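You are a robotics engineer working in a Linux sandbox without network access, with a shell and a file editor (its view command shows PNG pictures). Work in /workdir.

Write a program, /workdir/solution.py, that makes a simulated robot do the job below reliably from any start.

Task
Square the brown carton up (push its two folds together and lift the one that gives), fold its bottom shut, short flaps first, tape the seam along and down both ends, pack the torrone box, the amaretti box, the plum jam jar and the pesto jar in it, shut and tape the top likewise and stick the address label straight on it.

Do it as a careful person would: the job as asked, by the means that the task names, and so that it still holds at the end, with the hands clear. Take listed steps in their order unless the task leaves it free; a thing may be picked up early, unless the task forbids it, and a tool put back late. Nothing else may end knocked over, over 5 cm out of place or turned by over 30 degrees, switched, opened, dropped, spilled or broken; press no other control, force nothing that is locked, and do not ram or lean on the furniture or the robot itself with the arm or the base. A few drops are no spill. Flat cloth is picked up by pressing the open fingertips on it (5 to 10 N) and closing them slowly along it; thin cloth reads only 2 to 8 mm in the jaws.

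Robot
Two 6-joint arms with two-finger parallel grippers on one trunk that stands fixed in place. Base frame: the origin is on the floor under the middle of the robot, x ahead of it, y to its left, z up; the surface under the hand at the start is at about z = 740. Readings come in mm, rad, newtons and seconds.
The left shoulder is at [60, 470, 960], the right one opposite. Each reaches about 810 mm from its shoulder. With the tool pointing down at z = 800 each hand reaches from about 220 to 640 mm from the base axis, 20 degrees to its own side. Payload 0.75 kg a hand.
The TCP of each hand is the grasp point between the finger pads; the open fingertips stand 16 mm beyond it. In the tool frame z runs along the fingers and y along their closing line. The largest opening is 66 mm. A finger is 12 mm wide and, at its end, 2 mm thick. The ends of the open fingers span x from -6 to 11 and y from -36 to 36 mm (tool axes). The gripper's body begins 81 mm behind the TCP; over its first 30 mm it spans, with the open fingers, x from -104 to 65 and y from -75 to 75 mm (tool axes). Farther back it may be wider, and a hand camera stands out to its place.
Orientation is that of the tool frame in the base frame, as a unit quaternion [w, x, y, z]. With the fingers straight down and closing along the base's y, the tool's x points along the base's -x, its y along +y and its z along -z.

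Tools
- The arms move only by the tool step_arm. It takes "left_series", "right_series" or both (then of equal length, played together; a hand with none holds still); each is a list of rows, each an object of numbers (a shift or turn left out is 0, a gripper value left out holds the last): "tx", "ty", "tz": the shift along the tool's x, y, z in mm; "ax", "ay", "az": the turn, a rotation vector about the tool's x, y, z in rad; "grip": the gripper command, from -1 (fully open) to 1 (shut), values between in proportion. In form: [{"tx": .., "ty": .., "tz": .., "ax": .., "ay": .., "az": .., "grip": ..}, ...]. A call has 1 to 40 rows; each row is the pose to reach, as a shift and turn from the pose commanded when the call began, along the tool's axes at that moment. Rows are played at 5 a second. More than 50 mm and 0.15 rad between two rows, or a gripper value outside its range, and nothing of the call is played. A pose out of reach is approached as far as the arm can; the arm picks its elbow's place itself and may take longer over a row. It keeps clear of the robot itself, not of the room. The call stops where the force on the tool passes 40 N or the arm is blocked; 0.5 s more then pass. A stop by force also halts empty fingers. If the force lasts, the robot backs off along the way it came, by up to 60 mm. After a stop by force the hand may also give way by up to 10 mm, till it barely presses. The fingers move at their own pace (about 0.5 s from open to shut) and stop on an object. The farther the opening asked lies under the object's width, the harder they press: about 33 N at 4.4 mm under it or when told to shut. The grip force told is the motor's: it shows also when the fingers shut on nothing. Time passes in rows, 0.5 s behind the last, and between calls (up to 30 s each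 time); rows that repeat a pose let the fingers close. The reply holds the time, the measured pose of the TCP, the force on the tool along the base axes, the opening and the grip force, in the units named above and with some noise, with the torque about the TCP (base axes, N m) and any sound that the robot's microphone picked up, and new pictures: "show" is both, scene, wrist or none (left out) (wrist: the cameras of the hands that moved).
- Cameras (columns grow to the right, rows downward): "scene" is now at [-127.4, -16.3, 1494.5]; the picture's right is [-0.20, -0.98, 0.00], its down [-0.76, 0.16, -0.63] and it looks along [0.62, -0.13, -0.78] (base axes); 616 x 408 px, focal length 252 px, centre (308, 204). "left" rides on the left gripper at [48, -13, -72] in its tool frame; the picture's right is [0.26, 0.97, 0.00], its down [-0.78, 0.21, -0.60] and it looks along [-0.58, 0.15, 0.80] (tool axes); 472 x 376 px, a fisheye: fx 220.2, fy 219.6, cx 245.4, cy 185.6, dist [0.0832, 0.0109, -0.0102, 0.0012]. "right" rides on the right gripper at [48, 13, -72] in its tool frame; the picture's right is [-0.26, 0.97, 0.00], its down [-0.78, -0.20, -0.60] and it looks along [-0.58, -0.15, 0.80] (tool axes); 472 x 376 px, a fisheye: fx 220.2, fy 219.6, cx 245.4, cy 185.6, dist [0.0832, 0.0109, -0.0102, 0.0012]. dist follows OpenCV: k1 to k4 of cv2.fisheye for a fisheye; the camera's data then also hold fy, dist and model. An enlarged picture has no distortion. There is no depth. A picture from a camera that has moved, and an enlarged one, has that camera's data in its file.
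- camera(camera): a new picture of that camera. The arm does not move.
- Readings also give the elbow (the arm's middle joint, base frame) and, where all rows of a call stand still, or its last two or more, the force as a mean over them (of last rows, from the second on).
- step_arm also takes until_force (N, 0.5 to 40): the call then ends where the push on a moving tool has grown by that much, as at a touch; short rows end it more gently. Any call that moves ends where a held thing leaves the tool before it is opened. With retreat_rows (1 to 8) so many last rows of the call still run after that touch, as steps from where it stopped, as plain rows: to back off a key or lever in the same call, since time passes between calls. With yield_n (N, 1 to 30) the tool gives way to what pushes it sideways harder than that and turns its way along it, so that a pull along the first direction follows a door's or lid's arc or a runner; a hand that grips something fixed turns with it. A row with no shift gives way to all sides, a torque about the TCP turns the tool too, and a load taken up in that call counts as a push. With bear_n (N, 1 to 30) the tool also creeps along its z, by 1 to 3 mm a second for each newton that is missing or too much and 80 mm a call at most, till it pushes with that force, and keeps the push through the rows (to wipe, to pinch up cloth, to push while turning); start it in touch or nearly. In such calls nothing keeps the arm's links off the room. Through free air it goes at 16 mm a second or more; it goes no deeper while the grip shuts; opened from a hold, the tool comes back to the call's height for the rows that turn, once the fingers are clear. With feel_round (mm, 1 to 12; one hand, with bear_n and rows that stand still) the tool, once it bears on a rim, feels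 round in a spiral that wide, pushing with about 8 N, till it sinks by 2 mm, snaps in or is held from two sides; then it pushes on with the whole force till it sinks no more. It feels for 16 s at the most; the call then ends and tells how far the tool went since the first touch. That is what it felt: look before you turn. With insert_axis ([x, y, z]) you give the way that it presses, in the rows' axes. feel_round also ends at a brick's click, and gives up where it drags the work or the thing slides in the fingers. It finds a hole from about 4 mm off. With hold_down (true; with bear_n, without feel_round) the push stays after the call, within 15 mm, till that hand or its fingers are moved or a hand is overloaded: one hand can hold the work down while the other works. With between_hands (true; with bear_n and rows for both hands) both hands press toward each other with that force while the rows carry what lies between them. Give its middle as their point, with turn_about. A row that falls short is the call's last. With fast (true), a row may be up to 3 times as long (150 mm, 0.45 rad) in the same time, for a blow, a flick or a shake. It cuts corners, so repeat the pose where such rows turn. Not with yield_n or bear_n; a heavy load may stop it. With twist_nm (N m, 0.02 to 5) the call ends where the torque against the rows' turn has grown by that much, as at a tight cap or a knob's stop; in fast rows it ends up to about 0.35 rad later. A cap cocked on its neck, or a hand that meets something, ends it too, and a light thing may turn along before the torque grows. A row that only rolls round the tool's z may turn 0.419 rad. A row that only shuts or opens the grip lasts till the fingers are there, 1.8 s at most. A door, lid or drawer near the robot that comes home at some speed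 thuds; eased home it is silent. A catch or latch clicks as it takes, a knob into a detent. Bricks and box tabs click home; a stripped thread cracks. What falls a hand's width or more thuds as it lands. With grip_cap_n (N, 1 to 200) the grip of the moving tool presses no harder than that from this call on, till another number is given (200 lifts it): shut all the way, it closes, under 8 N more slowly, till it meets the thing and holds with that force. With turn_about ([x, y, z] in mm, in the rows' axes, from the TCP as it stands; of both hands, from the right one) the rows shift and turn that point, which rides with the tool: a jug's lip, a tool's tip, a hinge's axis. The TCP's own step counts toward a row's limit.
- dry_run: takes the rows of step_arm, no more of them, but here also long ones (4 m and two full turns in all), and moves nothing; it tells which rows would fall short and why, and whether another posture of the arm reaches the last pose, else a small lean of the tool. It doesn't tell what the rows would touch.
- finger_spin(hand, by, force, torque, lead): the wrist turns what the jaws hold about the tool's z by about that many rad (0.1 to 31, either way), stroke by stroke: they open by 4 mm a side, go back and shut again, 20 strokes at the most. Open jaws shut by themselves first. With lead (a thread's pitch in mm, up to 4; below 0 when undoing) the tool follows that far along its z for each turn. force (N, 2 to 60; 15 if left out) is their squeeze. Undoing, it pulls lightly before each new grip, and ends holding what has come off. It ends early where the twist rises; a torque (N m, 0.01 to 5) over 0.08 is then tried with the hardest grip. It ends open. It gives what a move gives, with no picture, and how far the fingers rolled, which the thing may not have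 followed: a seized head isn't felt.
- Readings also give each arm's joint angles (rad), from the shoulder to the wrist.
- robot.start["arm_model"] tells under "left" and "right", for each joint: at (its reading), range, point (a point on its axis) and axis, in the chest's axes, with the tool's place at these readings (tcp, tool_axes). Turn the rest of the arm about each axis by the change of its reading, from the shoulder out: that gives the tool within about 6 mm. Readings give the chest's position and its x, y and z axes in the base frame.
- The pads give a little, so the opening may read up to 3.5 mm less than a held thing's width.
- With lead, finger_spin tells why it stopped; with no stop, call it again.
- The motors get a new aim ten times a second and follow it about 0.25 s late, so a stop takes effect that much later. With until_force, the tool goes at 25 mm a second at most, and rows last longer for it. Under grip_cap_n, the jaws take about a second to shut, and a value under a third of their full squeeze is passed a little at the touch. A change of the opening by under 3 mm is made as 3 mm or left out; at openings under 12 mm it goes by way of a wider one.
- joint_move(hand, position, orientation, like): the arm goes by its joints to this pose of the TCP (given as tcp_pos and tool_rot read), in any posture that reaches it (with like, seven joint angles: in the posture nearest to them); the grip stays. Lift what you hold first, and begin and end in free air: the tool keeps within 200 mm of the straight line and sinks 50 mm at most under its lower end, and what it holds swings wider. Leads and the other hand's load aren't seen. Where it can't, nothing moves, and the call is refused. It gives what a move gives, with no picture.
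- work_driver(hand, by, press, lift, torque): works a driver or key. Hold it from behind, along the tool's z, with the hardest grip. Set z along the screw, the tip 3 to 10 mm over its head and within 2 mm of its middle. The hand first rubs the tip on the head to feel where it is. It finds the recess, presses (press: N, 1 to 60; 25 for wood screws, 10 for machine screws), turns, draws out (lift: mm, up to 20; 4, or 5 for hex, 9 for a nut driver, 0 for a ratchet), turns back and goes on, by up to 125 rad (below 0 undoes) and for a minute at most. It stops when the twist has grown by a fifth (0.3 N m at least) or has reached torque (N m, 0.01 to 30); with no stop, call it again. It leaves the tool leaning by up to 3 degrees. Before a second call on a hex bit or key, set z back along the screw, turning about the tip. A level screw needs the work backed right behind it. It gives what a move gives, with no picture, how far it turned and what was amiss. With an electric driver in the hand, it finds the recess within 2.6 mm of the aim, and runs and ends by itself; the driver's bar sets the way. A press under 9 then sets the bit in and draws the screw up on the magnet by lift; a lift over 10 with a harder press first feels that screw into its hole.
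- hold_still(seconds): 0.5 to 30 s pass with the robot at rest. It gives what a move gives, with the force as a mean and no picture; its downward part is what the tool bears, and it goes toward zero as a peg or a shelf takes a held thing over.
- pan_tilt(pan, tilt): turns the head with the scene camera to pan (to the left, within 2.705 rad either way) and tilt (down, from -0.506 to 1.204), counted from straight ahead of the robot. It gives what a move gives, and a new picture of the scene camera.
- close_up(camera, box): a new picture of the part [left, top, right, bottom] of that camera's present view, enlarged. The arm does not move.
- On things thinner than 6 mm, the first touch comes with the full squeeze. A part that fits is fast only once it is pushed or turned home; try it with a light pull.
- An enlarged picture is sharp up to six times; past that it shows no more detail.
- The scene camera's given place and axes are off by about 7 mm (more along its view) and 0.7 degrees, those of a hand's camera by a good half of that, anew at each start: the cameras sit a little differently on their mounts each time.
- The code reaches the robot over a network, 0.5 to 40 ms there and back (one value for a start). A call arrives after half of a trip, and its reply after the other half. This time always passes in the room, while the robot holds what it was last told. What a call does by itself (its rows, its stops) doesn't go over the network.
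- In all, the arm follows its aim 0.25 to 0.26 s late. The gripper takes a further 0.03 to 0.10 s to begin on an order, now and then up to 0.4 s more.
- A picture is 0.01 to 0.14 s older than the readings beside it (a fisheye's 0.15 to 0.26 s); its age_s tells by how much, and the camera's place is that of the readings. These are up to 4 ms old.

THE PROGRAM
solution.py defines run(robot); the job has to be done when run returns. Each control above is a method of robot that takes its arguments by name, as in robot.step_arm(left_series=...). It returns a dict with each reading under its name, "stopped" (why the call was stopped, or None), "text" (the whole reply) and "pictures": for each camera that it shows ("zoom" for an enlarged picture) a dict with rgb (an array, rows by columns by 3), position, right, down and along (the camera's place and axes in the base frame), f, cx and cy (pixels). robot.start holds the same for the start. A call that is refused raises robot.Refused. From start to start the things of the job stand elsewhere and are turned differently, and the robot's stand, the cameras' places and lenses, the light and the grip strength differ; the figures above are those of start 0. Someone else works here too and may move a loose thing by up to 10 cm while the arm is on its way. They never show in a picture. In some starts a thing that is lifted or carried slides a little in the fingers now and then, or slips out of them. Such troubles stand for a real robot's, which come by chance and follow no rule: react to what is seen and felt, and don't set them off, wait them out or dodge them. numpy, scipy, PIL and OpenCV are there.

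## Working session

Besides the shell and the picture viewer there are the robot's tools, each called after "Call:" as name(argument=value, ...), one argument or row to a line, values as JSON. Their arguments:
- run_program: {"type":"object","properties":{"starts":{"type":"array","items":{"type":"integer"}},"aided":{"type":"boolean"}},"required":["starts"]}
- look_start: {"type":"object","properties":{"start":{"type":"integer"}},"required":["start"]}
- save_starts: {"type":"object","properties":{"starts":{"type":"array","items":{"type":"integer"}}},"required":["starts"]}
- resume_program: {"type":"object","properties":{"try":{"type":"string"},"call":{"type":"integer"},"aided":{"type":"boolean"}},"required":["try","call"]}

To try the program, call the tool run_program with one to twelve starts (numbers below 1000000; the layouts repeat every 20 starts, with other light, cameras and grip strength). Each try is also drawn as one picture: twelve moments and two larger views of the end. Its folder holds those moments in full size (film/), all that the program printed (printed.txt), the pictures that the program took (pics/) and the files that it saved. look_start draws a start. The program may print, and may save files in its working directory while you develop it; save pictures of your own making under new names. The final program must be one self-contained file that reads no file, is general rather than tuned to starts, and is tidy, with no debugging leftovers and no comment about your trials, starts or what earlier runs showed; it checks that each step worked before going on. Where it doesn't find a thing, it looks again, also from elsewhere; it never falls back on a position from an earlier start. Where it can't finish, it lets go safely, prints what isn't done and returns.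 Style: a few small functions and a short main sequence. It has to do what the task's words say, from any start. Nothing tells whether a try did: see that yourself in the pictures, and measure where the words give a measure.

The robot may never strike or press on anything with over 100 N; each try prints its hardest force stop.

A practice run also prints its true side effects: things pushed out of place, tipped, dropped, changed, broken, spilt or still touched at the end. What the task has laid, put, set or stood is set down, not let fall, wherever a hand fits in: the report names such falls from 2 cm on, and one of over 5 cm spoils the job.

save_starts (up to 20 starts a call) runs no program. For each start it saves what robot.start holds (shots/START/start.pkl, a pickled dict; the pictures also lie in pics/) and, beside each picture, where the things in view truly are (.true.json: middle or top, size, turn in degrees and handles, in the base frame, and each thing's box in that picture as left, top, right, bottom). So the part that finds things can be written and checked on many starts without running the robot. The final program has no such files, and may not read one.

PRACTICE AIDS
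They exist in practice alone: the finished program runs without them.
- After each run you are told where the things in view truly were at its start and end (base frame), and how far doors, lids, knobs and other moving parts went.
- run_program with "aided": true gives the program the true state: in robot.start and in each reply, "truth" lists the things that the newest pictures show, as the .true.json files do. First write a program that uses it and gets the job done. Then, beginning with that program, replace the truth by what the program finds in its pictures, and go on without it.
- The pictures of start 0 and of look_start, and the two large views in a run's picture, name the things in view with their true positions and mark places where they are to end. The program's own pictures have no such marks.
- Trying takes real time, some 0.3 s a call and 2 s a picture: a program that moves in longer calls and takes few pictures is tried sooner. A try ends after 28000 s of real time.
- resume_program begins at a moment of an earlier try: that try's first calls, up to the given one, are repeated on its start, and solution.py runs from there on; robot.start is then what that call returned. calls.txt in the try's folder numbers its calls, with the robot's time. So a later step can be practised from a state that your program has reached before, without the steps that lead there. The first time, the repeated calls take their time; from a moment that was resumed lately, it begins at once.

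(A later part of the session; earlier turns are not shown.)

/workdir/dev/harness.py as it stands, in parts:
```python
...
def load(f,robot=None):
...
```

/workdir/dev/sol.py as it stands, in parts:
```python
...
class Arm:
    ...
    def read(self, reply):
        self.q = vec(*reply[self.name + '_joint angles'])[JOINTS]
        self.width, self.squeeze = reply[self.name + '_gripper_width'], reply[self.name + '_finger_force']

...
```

View /workdir/v/b.png

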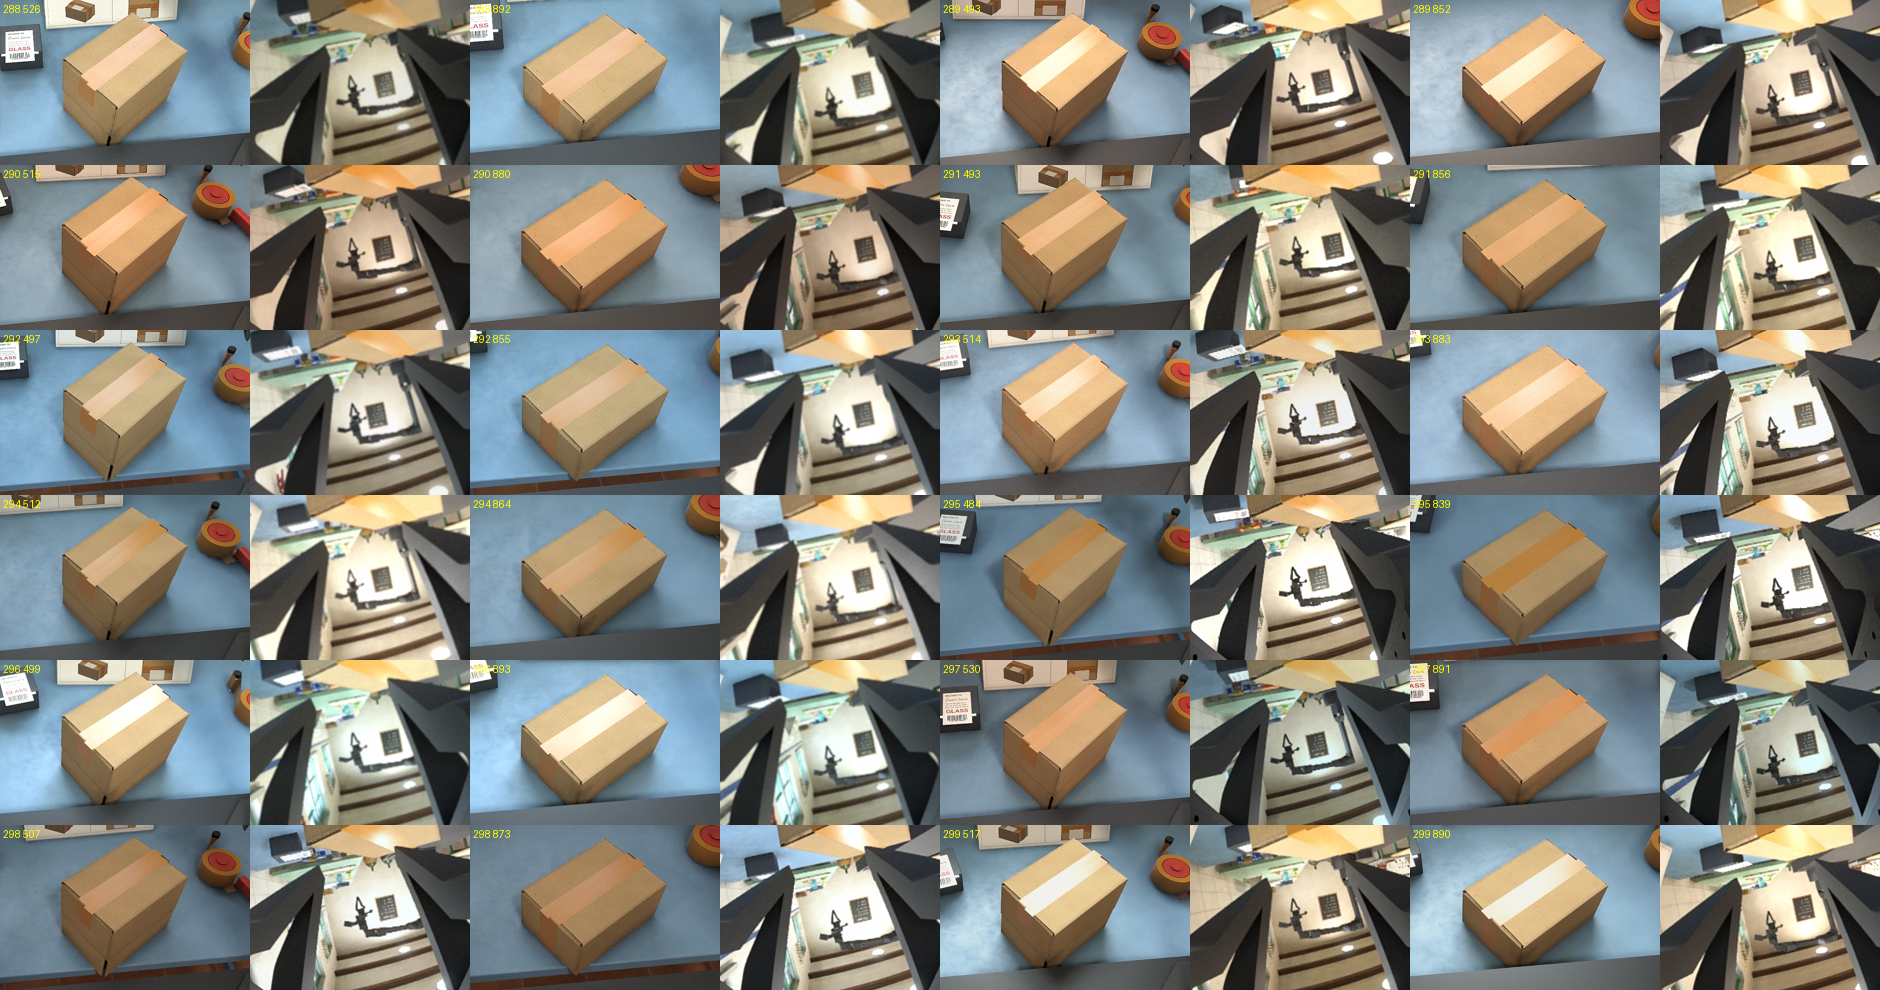

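View /workdir/v/c.png

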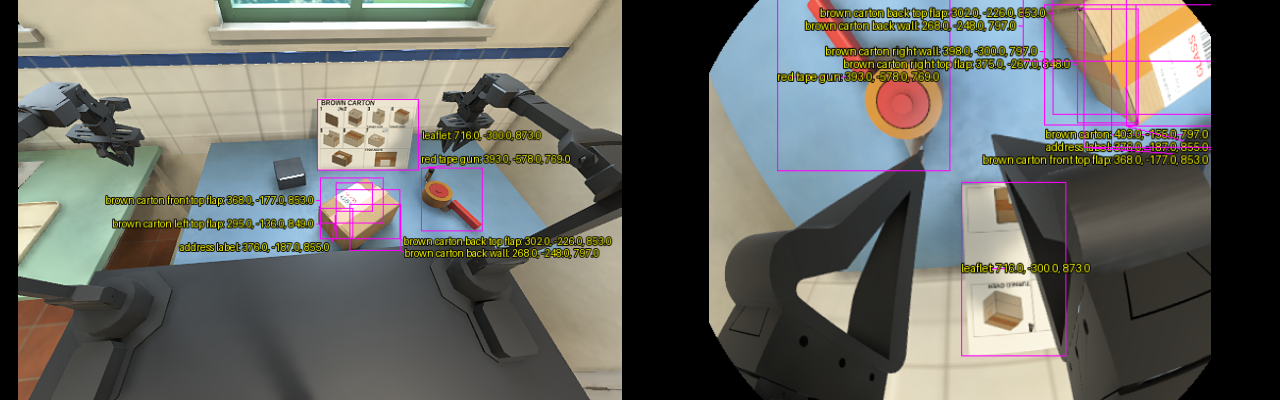

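```bash
cd /workdir; cat > dev/seams.py <<'E'
"""seams.py RUN : for each start, the right hand's view of the far end at each tape check (bottom, top)"""
import sys,glob,json,numpy as np; from PIL import Image,ImageDraw
R=sorted(glob.glob(f'/workdir/runs/{sys.argv[1]}_*')); T=[]
num=lambda f:int(f.split('/')[-1].split('_')[0])
for d in R:
    row=[]
    for f in sorted(glob.glob(d+'/pics/*_right.png'),key=num):
        j=json.load(open(f[:-3]+'json'))
        if num(f)>300 and j['along'][1]>0.95 and j['right'][0]<-0.85:
            b=Image.open(f).convert('RGB').crop((150,0,400,150)).rotate(180).resize((300,180))
            ImageDraw.Draw(b).text((3,3),d.split('start')[-1]+' '+str(num(f)),fill=(255,0,0)); row+=[b]
    print(d.split('_')[-1],len(row)); T+=(row[:1]+row[-1:])
M=Image.new('RGB',(1800,180*((len(T)+5)//6)))
for i,t in enumerate(T): M.paste(t,(300*(i%6),180*(i//6)))
M.save('/workdir/v/b.png')
E
python3 dev/seams.py 116 | tr '\n' ' '; for d in runs/116_*; do echo $d $(ls $d/pics | grep -c scene.png) $(grep -c pan_tilt $d/calls.txt) $(grep -c hold_still $d/calls.txt) $(wc -l < $d/calls.txt); done; grep -h -v "^[0-9]* [0-9.]* s [a-z_]*$" runs/116_*/calls.txt | head
```

```text
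start288 2 start289 2 start290 2 start291 2 start292 2 start293 2 start294 2 start295 2 start296 2 start297 2 start298 2 start299 2 runs/116_start288 12 1 78 911
runs/116_start289 11 1 74 867
runs/116_start290 12 1 75 901
runs/116_start291 11 1 74 869
runs/116_start292 11 1 74 873
runs/116_start293 11 1 76 905
runs/116_start294 11 1 76 897
runs/116_start295 11 1 74 859
runs/116_start296 13 1 80 912
runs/116_start297 11 1 78 905
runs/116_start298 11 1 76 894
runs/116_start299 11 1 77 907
```

View /workdir/v/b.png

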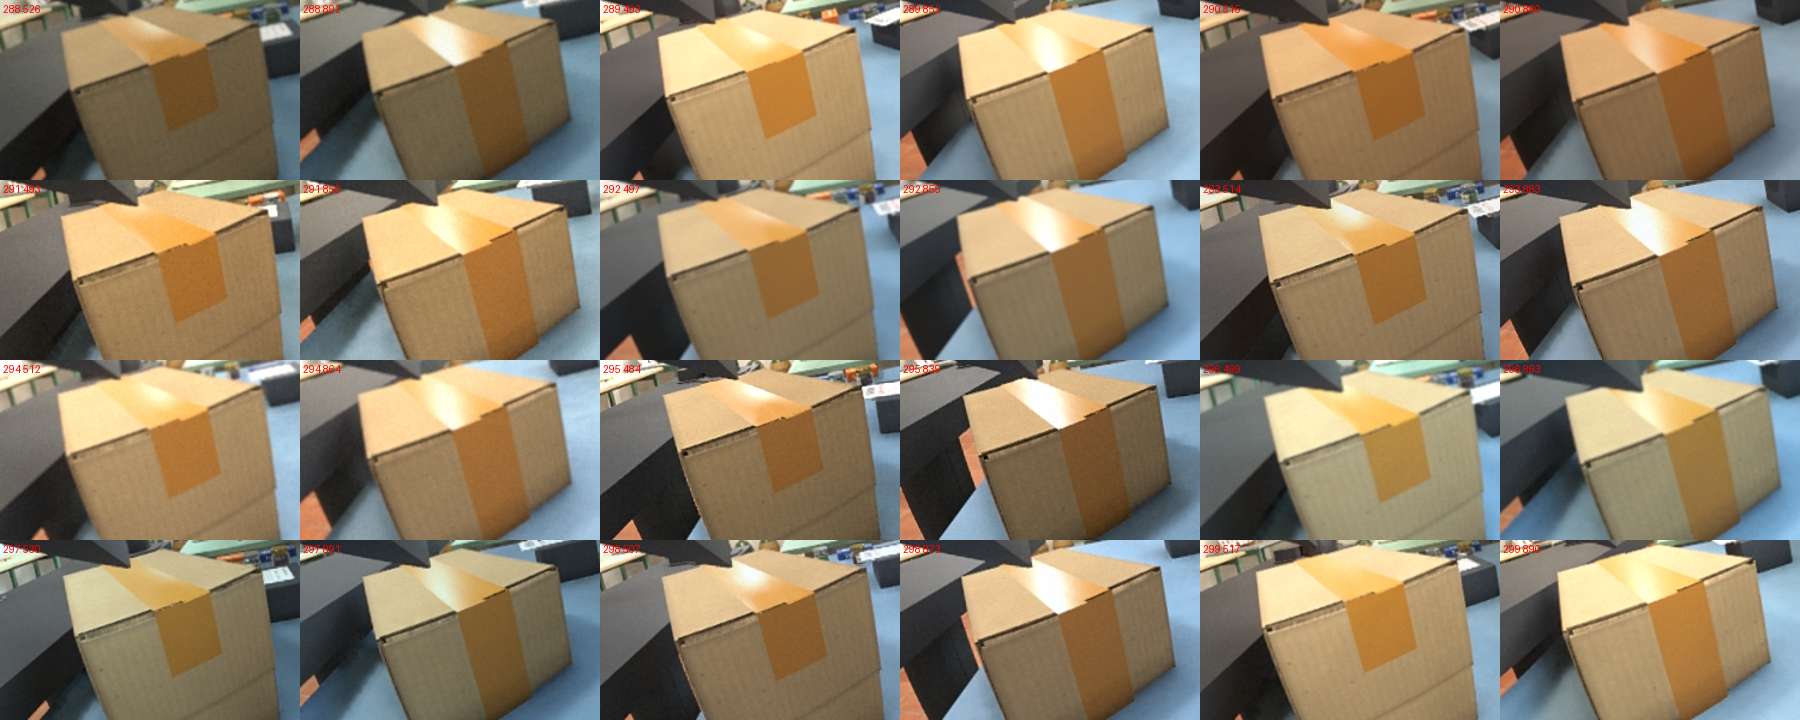

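```bash
cd /workdir; python3 - <<'E'
import glob,json,numpy as np; from PIL import Image,ImageDraw
num=lambda f:int(f.split('/')[-1].split('_')[0])
T=[]
for d in sorted(glob.glob('runs/116_*')):
    L=sorted(glob.glob(d+'/pics/*_left.png'),key=num); Z=sorted(glob.glob(d+'/pics/*_zoom.png'),key=num)
    R=[f for f in sorted(glob.glob(d+'/pics/*_right.png'),key=num)]
    # last left picture before the top is taped = pesto's grasp
    checks=[num(f) for f in R if num(f)>300 and json.load(open(f[:-3]+'json'))['along'][1]>0.95]
    last=[f for f in L if num(f)<checks[-1]][-1]
    z=[f for f in Z if num(f)>num(last)][0]
    t=Image.open(z).convert('RGB').resize((462,306)); ImageDraw.Draw(t).text((4,4),d.split('start')[-1]+' '+z.split('/')[-1],fill=(255,255,0)); T.append(t)
    print(d[-3:],'scene',[num(f) for f in sorted(glob.glob(d+'/pics/*_scene.png'),key=num)])
M=Image.new('RGB',(462*4,306*3))
for i,t in enumerate(T): M.paste(t,(462*(i%4),306*(i//4)))
M.save('v/a.png')
E
```

```text
288 scene [0, 3, 4, 6, 107, 109, 111, 113, 115, 117, 119, 224]
289 scene [0, 3, 4, 6, 111, 113, 115, 117, 119, 121, 123]
290 scene [0, 3, 4, 6, 106, 108, 110, 112, 114, 116, 118, 220]
291 scene [0, 3, 4, 6, 105, 107, 109, 111, 113, 115, 117]
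292 scene [0, 3, 4, 6, 115, 117, 119, 121, 123, 125, 127]
293 scene [0, 3, 4, 6, 111, 113, 115, 117, 119, 121, 123]
294 scene [0, 3, 4, 6, 110, 112, 114, 116, 118, 120, 122]
295 scene [0, 3, 4, 6, 107, 109, 111, 113, 115, 117, 119]
296 scene [0, 3, 4, 6, 102, 104, 106, 108, 110, 112, 114, 417, 813]
297 scene [0, 3, 4, 6, 105, 107, 109, 111, 113, 115, 117]
298 scene [0, 3, 4, 6, 107, 109, 111, 113, 115, 117, 119]
299 scene [0, 3, 4, 6, 108, 110, 112, 114, 116, 118, 120]
```

View /workdir/v/a.png

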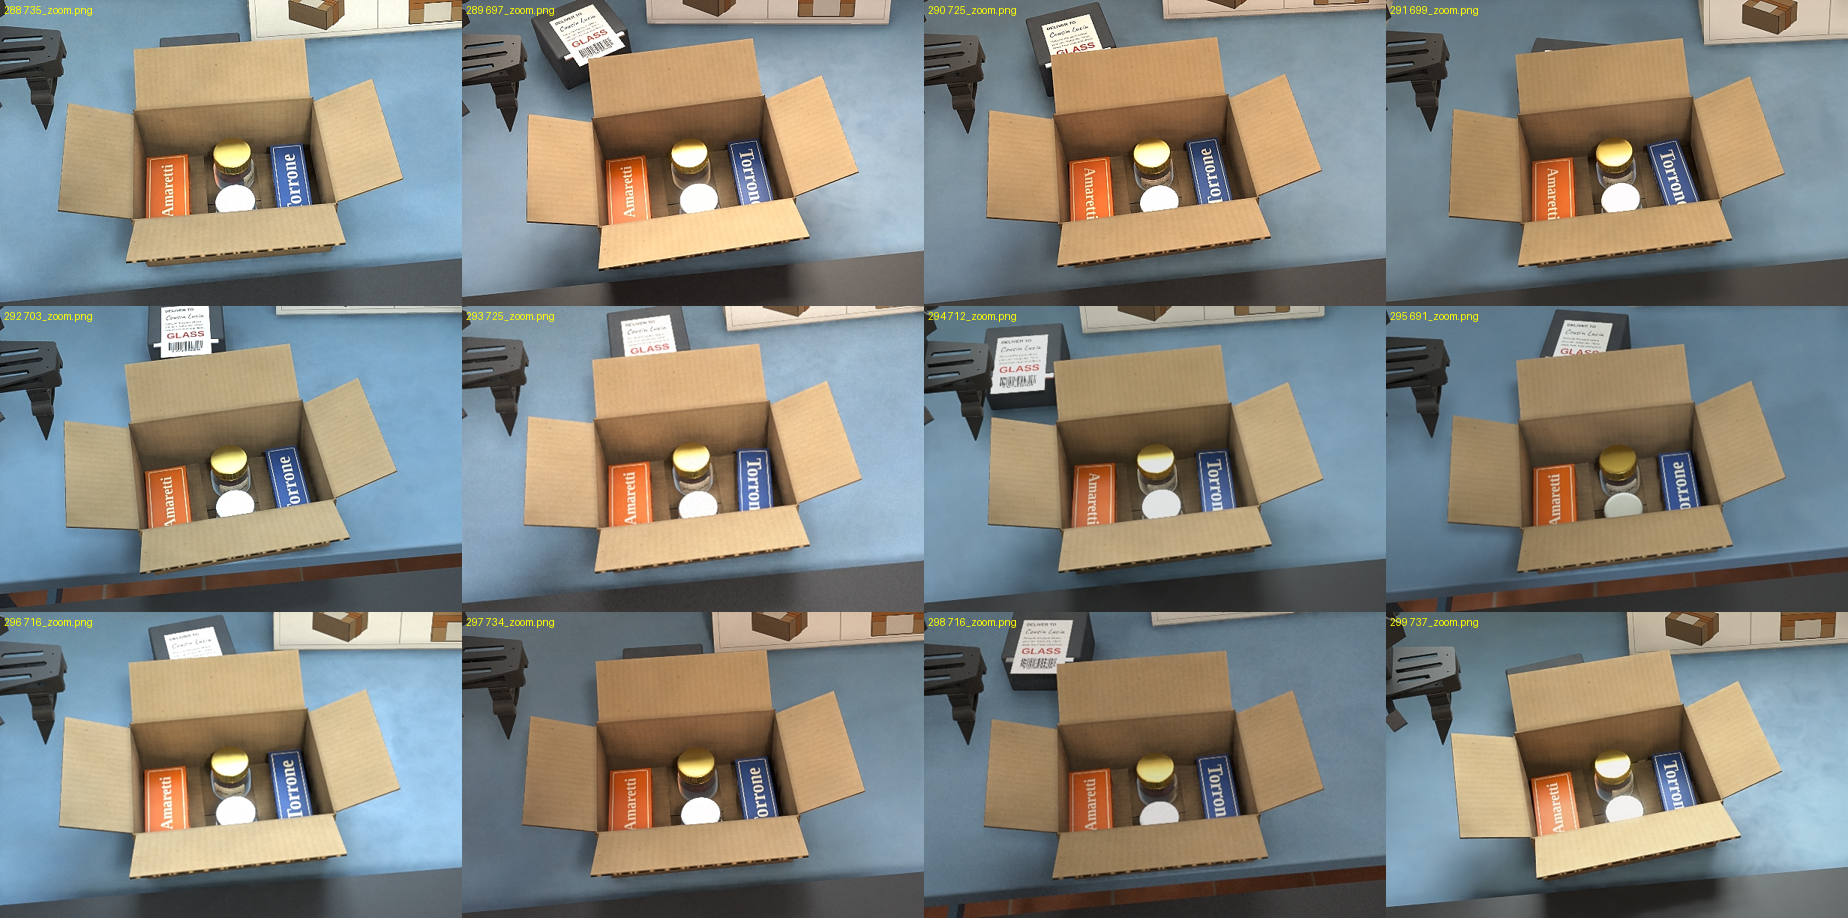

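```bash
cd /workdir; python3 - <<'E'
import glob,json,numpy as np; from PIL import Image,ImageDraw
num=lambda f:int(f.split('/')[-1].split('_')[0])
rows=[]
for s,n in ((288,224),(290,220),(296,417),(296,813)):
    P=sorted(glob.glob(f'runs/116_start{s}/pics/*.png'),key=num); i=[num(f) for f in P].index(n)
    rows.append(P[i-4:i+2])
M=Image.new('RGB',(320*6,240*4))
for r,row in enumerate(rows):
    for c,f in enumerate(row):
        t=Image.open(f).convert('RGB').resize((320,240)); ImageDraw.Draw(t).text((4,4),f.split('start')[-1],fill=(255,255,0)); M.paste(t,(320*c,240*r))
M.save('v/a.png')
E
```

```text
(no output)
```

View /workdir/v/a.png

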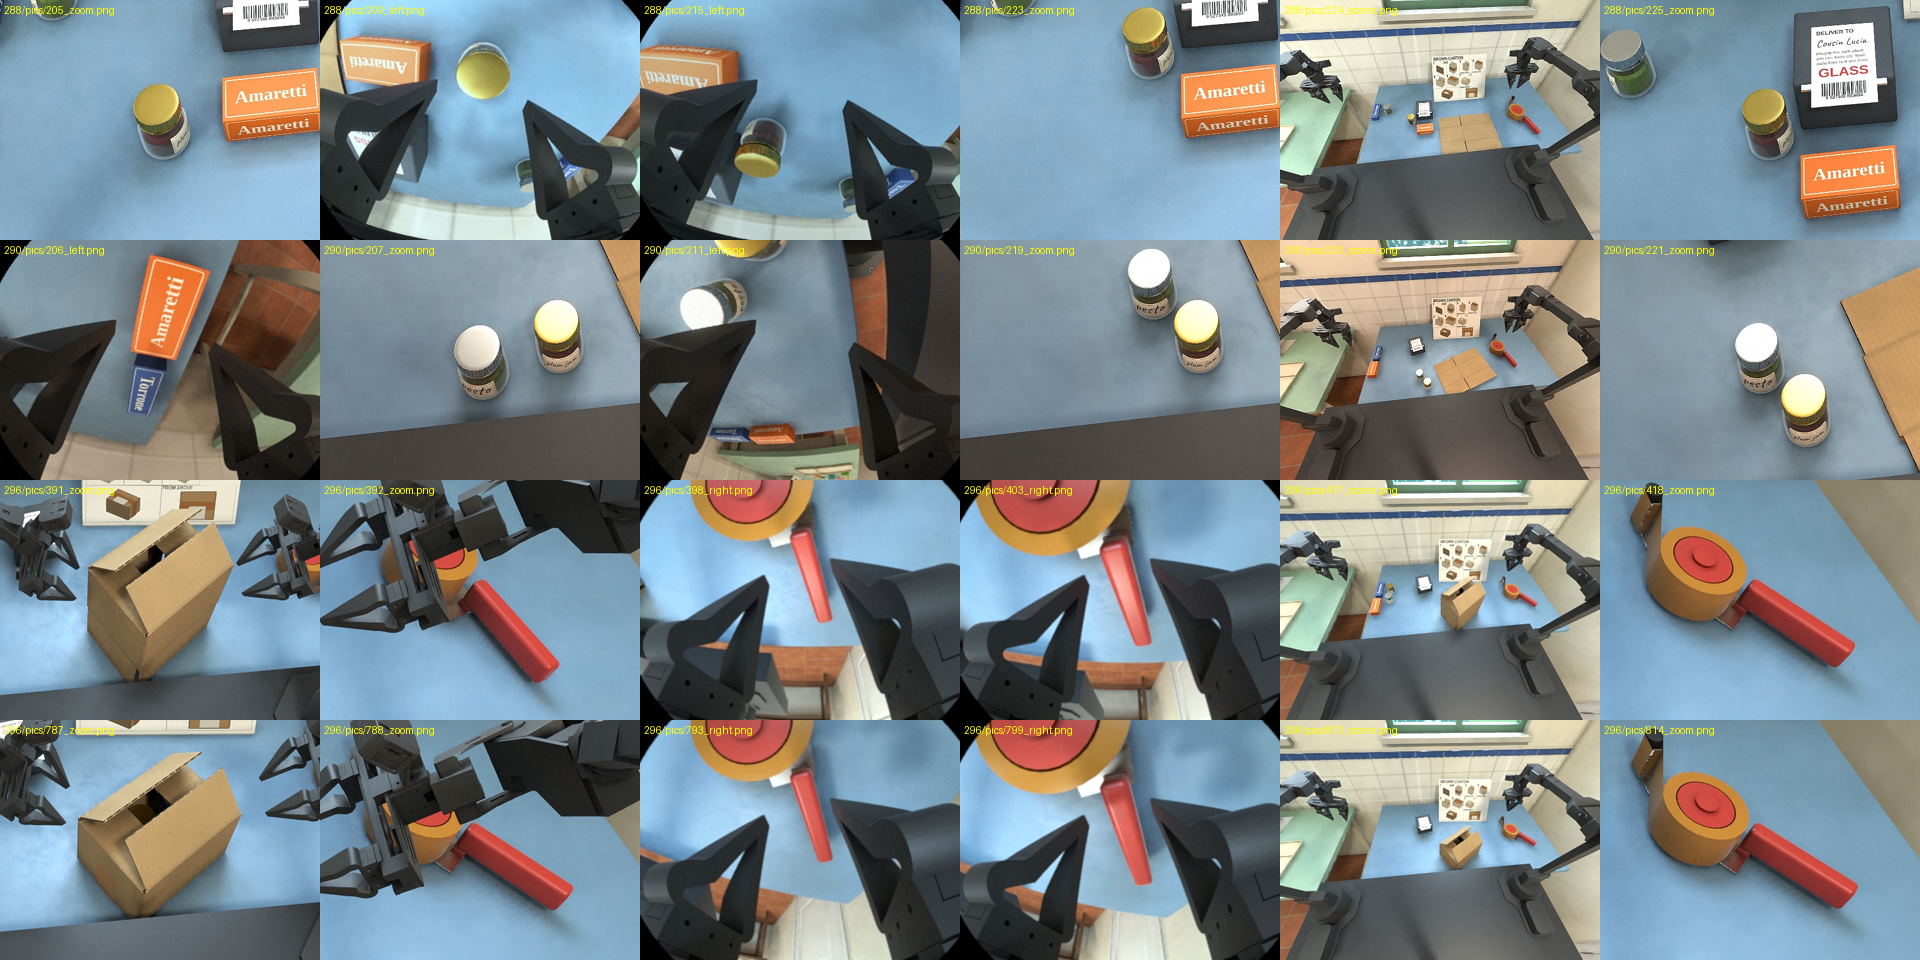

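```bash
cd /workdir; cmp solution.py dev/sol.py && echo same; grep -n "print(\|open(\|pickle\|truth\|import \|#" solution.py | cut -c1-150; python3 - <<'E'
import ast,re,collections
src=open('/workdir/solution.py').read(); t=ast.parse(src)
names=collections.Counter(re.findall(r'[A-Za-z_][A-Za-z_0-9]*',src))
defs=[n.name for n in ast.walk(t) if isinstance(n,(ast.FunctionDef,ast.ClassDef))]
for n in t.body:
    if isinstance(n,ast.Assign):
        defs+=[x.id for x in ast.walk(n) if isinstance(x,ast.Name) and isinstance(x.ctx,ast.Store)]
    if isinstance(n,(ast.Import,ast.ImportFrom)): defs+=[a.asname or a.name for a in n.names]
print('unused',[d for d in defs if names[d]<2])
L=sorted(((n.end_lineno-n.lineno+1,n.name) for n in ast.walk(t) if isinstance(n,ast.FunctionDef)),reverse=True); print(len(L),L[:10])
E
python3 - <<'E'
import glob; from PIL import Image
num=lambda f:int(f.split('/')[-1].split('_')[0])
print([f for f in glob.glob('/workdir/v/*')][:40])
E
```

```text
same
6:import re
7:from collections import namedtuple
8:from contextlib import suppress
9:from functools import cache, cached_property, partial
10:from itertools import islice, pairwise, product
12:import cv2
13:import numpy as np
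14:from numpy.linalg import inv, norm
15:from scipy.spatial.transform import Rotation
29:# ------------------------------------------------------------------------------------------------------ geometry
150:# ---------------------------------------------------------------------------------------------------------- arms
336:# -------------------------------------------------------------------------------------------------------- vision
581:# -------------------------------------------------------------------------------------------------------- things
941:# ------------------------------------------------------------------------------------------------------ the robot
1221:# ----------------------------------------------------------------------------------------------------- the survey
1325:# ---------------------------------------------------------------------------------------------- making up the carton
1327:WIDEST_ROLL = 207                                        # beyond it the hands' cameras would touch the table
1367:def pop_open(rig):
1454:        pop_open(rig)
1644:# ------------------------------------------------------------------------------------------------ goods and tools
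2029:# ------------------------------------------------------------------------------------------------ tape and label
2338:# ---------------------------------------------------------------------------------------------------------- the job
2419:            print(f'Stopped, as {trouble}. Not done: ' + '; '.join(name for name, *_ in steps[done:]) + '.')
2421:    print('The carton is packed, taped and labelled.')
unused ['run']
308 [(53, 'tape_seam'), (43, 'pop_open'), (32, 'draw_out'), (31, 'pack'), (28, 'overbend'), (27, 'job'), (27, 'bend'), (25, 'shift_carton'), (23, 'stick_label'), (23, 'set_aside')]
['/workdir/v/l1.png', '/workdir/v/l16.png', '/workdir/v/l6.png', '/workdir/v/a.png', '/workdir/v/l3.png', '/workdir/v/l9.png', '/workdir/v/c.png', '/workdir/v/lay.png', '/workdir/v/l12.png', '/workdir/v/m.png', '/workdir/v/b.png']
```

```bash
cd /workdir; ls runs | head -8; ls runs/001_*/pics runs/002_*/pics 2>/dev/null | grep png | head -30
```

```text
002_start0
003_start0
004_start4
005_start24
005_start4
006_start14
007_start0
007_start11
```

```bash
cd /workdir; python3 - <<'E'
import glob; from PIL import Image
num=lambda f:int(f.split('/')[-1].split('_')[0])
P=sorted(glob.glob('runs/116_start296/pics/*_zoom.png'),key=num)
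P=[f for f in P if 100<num(f)<118]; print(P)
M=Image.new('RGB',(616*3,408*3))
for i,f in enumerate(P[:9]): M.paste(Image.open(f).convert('RGB').resize((616,408)),(616*(i%3),408*(i//3)))
M.save('v/a.png')
E
ls runs/002_*/ runs/003_*/ runs/002_*/pics runs/003_*/pics | head -40; ls pics | head
```

```text
['runs/116_start296/pics/103_zoom.png', 'runs/116_start296/pics/105_zoom.png', 'runs/116_start296/pics/107_zoom.png', 'runs/116_start296/pics/109_zoom.png', 'runs/116_start296/pics/111_zoom.png', 'runs/116_start296/pics/113_zoom.png', 'runs/116_start296/pics/115_zoom.png', 'runs/116_start296/pics/116_zoom.png', 'runs/116_start296/pics/117_zoom.png']
runs/002_start0/:
calls.txt
film.png
printed.txt
solution.py

runs/003_start0/:
calls.txt
film.png
printed.txt
solution.pyls: cannot access 'runs/002_*/pics': No such file or directory
ls: cannot access 'runs/003_*/pics': No such file or directory
```

View /workdir/v/a.png

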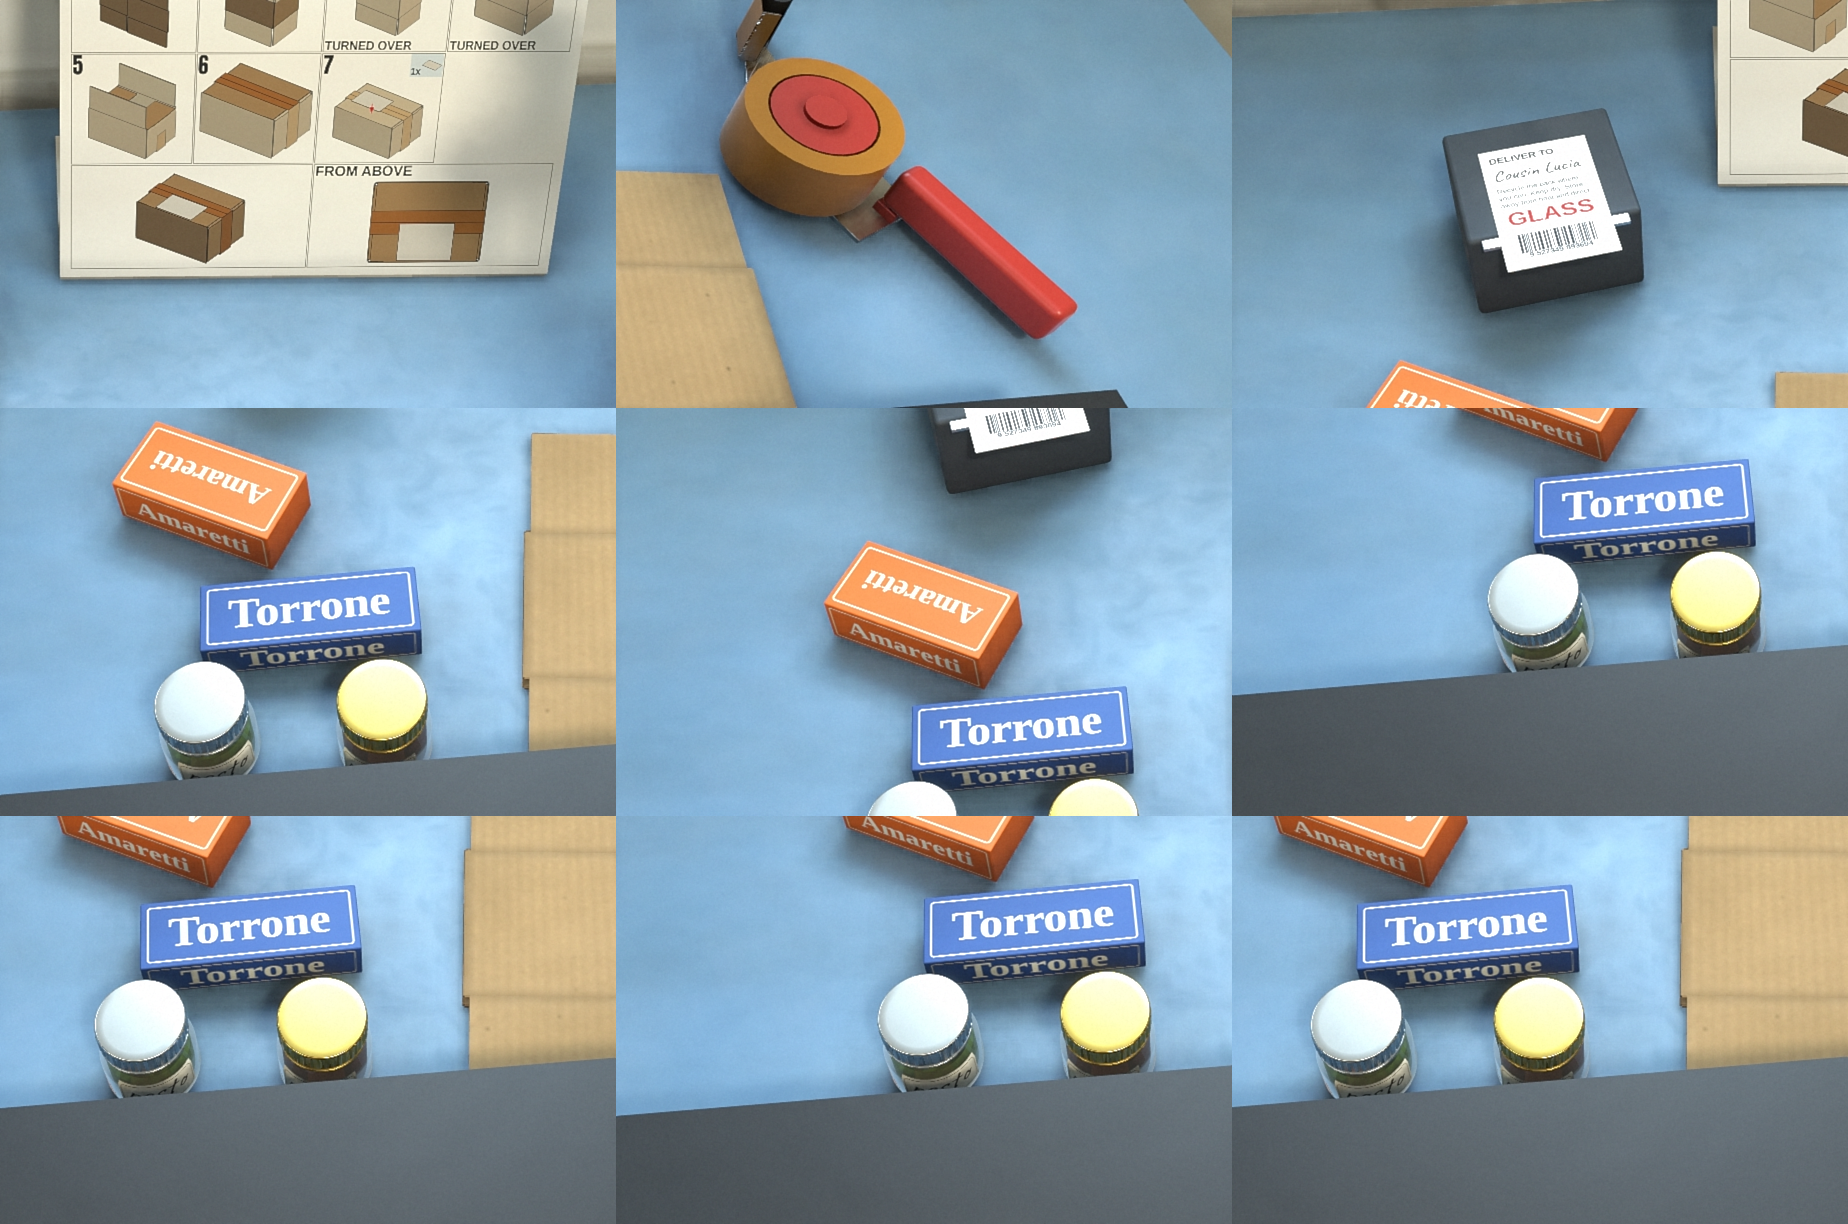

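Call:
run_program(
  starts=[300,301,302,303,304,305,306,307,308,311,313,315],
)

```text
start 300: the program ran to its end; ended at 1228 s after 869 calls; force stops 0; side effects: none; picture: runs/117_start300/film.png
truly, at the start (base frame, mm): brown carton middle [357.0, -122.0, 742.0], turned -78.0 degrees; torrone box middle [370.0, 230.0, 755.0], turned 90.0 degrees; brown carton inside top [309.0, -133.0, 823.0], turned -78.0 degrees; amaretti box middle [451.0, 140.0, 758.0], turned 88.0 degrees; plum jam jar middle [285.0, 119.0, 770.0], turned -88.0 degrees; pesto jar middle [268.0, 240.0, 770.0], turned -101.0 degrees; address label middle [580.0, 196.0, 815.0], turned -70.0 degrees; brown carton left wall middle [350.0, -88.0, 748.0], turned to 2.0 degrees (shut 90.0, open 0.0); brown carton left bottom flap middle [260.0, -107.0, 748.0], turned to 0.0 degrees (shut 90.0, open 0.0); brown carton front bottom flap middle [263.0, -143.0, 742.0], turned to 0.0 degrees (shut 90.0, open 0.0); brown carton left top flap middle [440.0, -68.0, 748.0], turned to 0.0 degrees (shut 90.0, open 0.0); brown carton back wall middle [392.0, -278.0, 751.0], turned to 178.0 degrees (shut 90.0, open 0.0); brown carton front top flap middle [451.0, -101.0, 742.0], turned to 0.0 degrees (shut 90.0, open 0.0); brown carton back bottom flap middle [297.0, -299.0, 751.0], turned to 0.0 degrees (shut 90.0, open 0.0); brown carton back top flap middle [486.0, -258.0, 751.0], turned to 0.0 degrees (shut 90.0, open 0.0); label feeder middle [604.0, 205.0, 777.0], turned -70.0 degrees
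truly, at the end (base frame, mm): brown carton middle [406.0, -151.0, 797.0], turned -57.0 degrees; address label middle [374.0, -179.0, 855.0], turned -147.0 degrees; brown carton right top flap middle [378.0, -263.0, 848.0], turned to 92.2 degrees (shut 90.0, open 0.0); brown carton right wall middle [401.0, -296.0, 797.0], turned to 87.7 degrees (shut 90.0, open 0.0); red tape gun middle [501.0, -447.0, 769.0], turned 15.0 degrees; brown carton back top flap middle [306.0, -223.0, 853.0], turned to 90.2 degrees (shut 90.0, open 0.0); brown carton front top flap middle [371.0, -173.0, 853.0], turned to 90.3 degrees (shut 90.0, open 0.0); brown carton back wall middle [271.0, -245.0, 797.0], turned to 92.3 degrees (shut 90.0, open 0.0); brown carton left top flap middle [299.0, -133.0, 849.0], turned to 90.1 degrees (shut 90.0, open 0.0); label feeder middle [604.0, 205.0, 777.0], turned -70.0 degrees
truly, parts that move: brown carton left wall turns from 90 (shut) to 0 (open) degrees: 2 at the start, 2 to 135 on the way, 87.7 at the end; brown carton left bottom flap turns from 90 (shut) to 0 (open) degrees: 0 at the start, 0 to 161.8 on the way, 89.7 at the end; brown carton front bottom flap turns from 90 (shut) to 0 (open) degrees: 0 at the start, 0 to 90.5 on the way, 90 at the end; brown carton left top flap turns from 90 (shut) to 0 (open) degrees: 0 at the start, -109.2 to 143.6 on the way, 90.1 at the end; brown carton back wall turns from 90 (shut) to 0 (open) degrees: 178 at the start, 45 to 178 on the way, 92.3 at the end; brown carton front top flap turns from 90 (shut) to 0 (open) degrees: 0 at the start, -106.9 to 90.3 on the way, 90.3 at the end; brown carton back bottom flap turns from 90 (shut) to 0 (open) degrees: 0 at the start, 0 to 90.6 on the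 way, 90 at the end; brown carton back top flap turns from 90 (shut) to 0 (open) degrees: 0 at the start, -103.5 to 90.3 on the way, 90.2 at the end
The carton is packed, taped and labelled.

start 301: the program ran to its end; ended at 1223 s after 861 calls; force stops 0; side effects: none; picture: runs/117_start301/film.png
truly, at the start (base frame, mm): brown carton middle [468.0, -93.0, 742.0], turned -92.0 degrees; torrone box middle [485.0, 148.0, 755.0], turned 35.0 degrees; brown carton inside top [419.0, -91.0, 823.0], turned -92.0 degrees; amaretti box middle [477.0, 274.0, 758.0], turned -5.0 degrees; plum jam jar middle [339.0, 110.0, 770.0], turned -73.0 degrees; pesto jar middle [298.0, 189.0, 770.0], turned -90.0 degrees; address label middle [620.0, 188.0, 815.0], turned -74.0 degrees; label feeder middle [645.0, 195.0, 777.0], turned -74.0 degrees; brown carton left bottom flap middle [377.0, -54.0, 748.0], turned to 0.0 degrees (shut 90.0, open 0.0); brown carton front bottom flap middle [372.0, -89.0, 742.0], turned to 0.0 degrees (shut 90.0, open 0.0); brown carton back bottom flap middle [365.0, -249.0, 751.0], turned to 0.0 degrees (shut 90.0, open 0.0); brown carton left wall middle [470.0, -58.0, 748.0], turned to 2.0 degrees (shut 90.0, open 0.0); brown carton back wall middle [461.0, -253.0, 751.0], turned to 178.0 degrees (shut 90.0, open 0.0); brown carton left top flap middle [562.0, -62.0, 748.0], turned to 0.0 degrees (shut 90.0, open 0.0)
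truly, at the end (base frame, mm): brown carton middle [434.0, -152.0, 797.0], turned -57.0 degrees; address label middle [404.0, -181.0, 855.0], turned -147.0 degrees; brown carton right top flap middle [408.0, -264.0, 848.0], turned to 92.3 degrees (shut 90.0, open 0.0); brown carton right wall middle [432.0, -297.0, 797.0], turned to 87.6 degrees (shut 90.0, open 0.0); brown carton back top flap middle [335.0, -225.0, 853.0], turned to 90.2 degrees (shut 90.0, open 0.0); red tape gun middle [557.0, -466.0, 769.0], turned 9.0 degrees; brown carton back wall middle [301.0, -247.0, 797.0], turned to 92.4 degrees (shut 90.0, open 0.0); brown carton front top flap middle [400.0, -174.0, 853.0], turned to 90.3 degrees (shut 90.0, open 0.0); brown carton left top flap middle [327.0, -135.0, 849.0], turned to 90.0 degrees (shut 90.0, open 0.0)
truly, parts that move: brown carton left bottom flap turns from 90 (shut) to 0 (open) degrees: 0 at the start, 0 to 163.6 on the way, 89.7 at the end; brown carton front bottom flap turns from 90 (shut) to 0 (open) degrees: 0 at the start, 0 to 90.5 on the way, 90 at the end; brown carton back bottom flap turns from 90 (shut) to 0 (open) degrees: 0 at the start, 0 to 90.6 on the way, 90 at the end; brown carton left wall turns from 90 (shut) to 0 (open) degrees: 2 at the start, 2 to 135 on the way, 87.6 at the end; brown carton back wall turns from 90 (shut) to 0 (open) degrees: 178 at the start, 45 to 178 on the way, 92.4 at the end; brown carton left top flap turns from 90 (shut) to 0 (open) degrees: 0 at the start, -108.8 to 143.9 on the way, 90 at the end; brown carton back top flap turns from 90 (shut) to 0 (open) degrees: 0 at the start, -106.3 to 90.3 on the way, 90.2 at the end; brown carton right bottom flap turns from 90 (shut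) to 0 (open) degrees: -0 at the start, -0 to 165.6 on the way, 89.7 at the end
The carton is packed, taped and labelled.

start 302: the program ran to its end; ended at 1320 s after 918 calls; force stops 0; side effects: none; picture: runs/117_start302/film.png
truly, at the start (base frame, mm): brown carton middle [387.0, -164.0, 742.0], turned -61.0 degrees; torrone box middle [315.0, 50.0, 755.0], turned -90.0 degrees; brown carton inside top [343.0, -187.0, 823.0], turned -61.0 degrees; amaretti box middle [397.0, 77.0, 758.0], turned -88.0 degrees; plum jam jar middle [237.0, -7.0, 770.0], turned 7.0 degrees; pesto jar middle [225.0, 67.0, 770.0], turned -88.0 degrees; address label middle [498.0, 108.0, 815.0], turned -82.0 degrees; brown carton left bottom flap middle [289.0, -177.0, 748.0], turned to 0.0 degrees (shut 90.0, open 0.0); brown carton left wall middle [370.0, -133.0, 748.0], turned to 2.0 degrees (shut 90.0, open 0.0); brown carton front bottom flap middle [302.0, -210.0, 742.0], turned to 0.0 degrees (shut 90.0, open 0.0); brown carton back wall middle [464.0, -304.0, 751.0], turned to 178.0 degrees (shut 90.0, open 0.0); brown carton back bottom flap middle [379.0, -350.0, 751.0], turned to 0.0 degrees (shut 90.0, open 0.0); brown carton left top flap middle [451.0, -89.0, 748.0], turned to 0.0 degrees (shut 90.0, open 0.0); brown carton front top flap middle [471.0, -117.0, 742.0], turned to 0.0 degrees (shut 90.0, open 0.0); brown carton back top flap middle [548.0, -258.0, 751.0], turned to 0.0 degrees (shut 90.0, open 0.0); label feeder middle [524.0, 111.0, 777.0], turned -82.0 degrees
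truly, at the end (base frame, mm): brown carton middle [404.0, -153.0, 797.0], turned -57.0 degrees; address label middle [374.0, -181.0, 855.0], turned -148.0 degrees; brown carton right top flap middle [376.0, -265.0, 848.0], turned to 92.2 degrees (shut 90.0, open 0.0); red tape gun middle [457.0, -546.0, 769.0], turned 30.0 degrees; brown carton right wall middle [399.0, -299.0, 797.0], turned to 87.7 degrees (shut 90.0, open 0.0); brown carton back top flap middle [303.0, -225.0, 853.0], turned to 90.1 degrees (shut 90.0, open 0.0); brown carton front top flap middle [369.0, -175.0, 853.0], turned to 90.3 degrees (shut 90.0, open 0.0); brown carton back wall middle [269.0, -247.0, 797.0], turned to 92.3 degrees (shut 90.0, open 0.0); brown carton left top flap middle [297.0, -135.0, 849.0], turned to 90.1 degrees (shut 90.0, open 0.0)
truly, parts that move: brown carton left bottom flap turns from 90 (shut) to 0 (open) degrees: 0 at the start, 0 to 162.6 on the way, 89.7 at the end; brown carton left wall turns from 90 (shut) to 0 (open) degrees: 2 at the start, 2 to 135 on the way, 87.7 at the end; brown carton front bottom flap turns from 90 (shut) to 0 (open) degrees: 0 at the start, -0.3 to 90.5 on the way, 90 at the end; brown carton back wall turns from 90 (shut) to 0 (open) degrees: 178 at the start, 45 to 178 on the way, 92.3 at the end; brown carton back bottom flap turns from 90 (shut) to 0 (open) degrees: 0 at the start, -0.4 to 90.6 on the way, 90 at the end; brown carton left top flap turns from 90 (shut) to 0 (open) degrees: 0 at the start, -107.5 to 143.6 on the way, 90.1 at the end; brown carton front top flap turns from 90 (shut) to 0 (open) degrees: 0 at the start, -107.3 to 90.3 on the way, 90.3 at the end; brown carton back top flap turns from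 90 (shut) to 0 (open) degrees: 0 at the start, -103.6 to 90.4 on the way, 90.1 at the end
The carton is packed, taped and labelled.

start 303: the program ran to its end; ended at 278 s after 264 calls; force stops 0; side effects: gift cookies is still touched; picture: runs/117_start303/film.png
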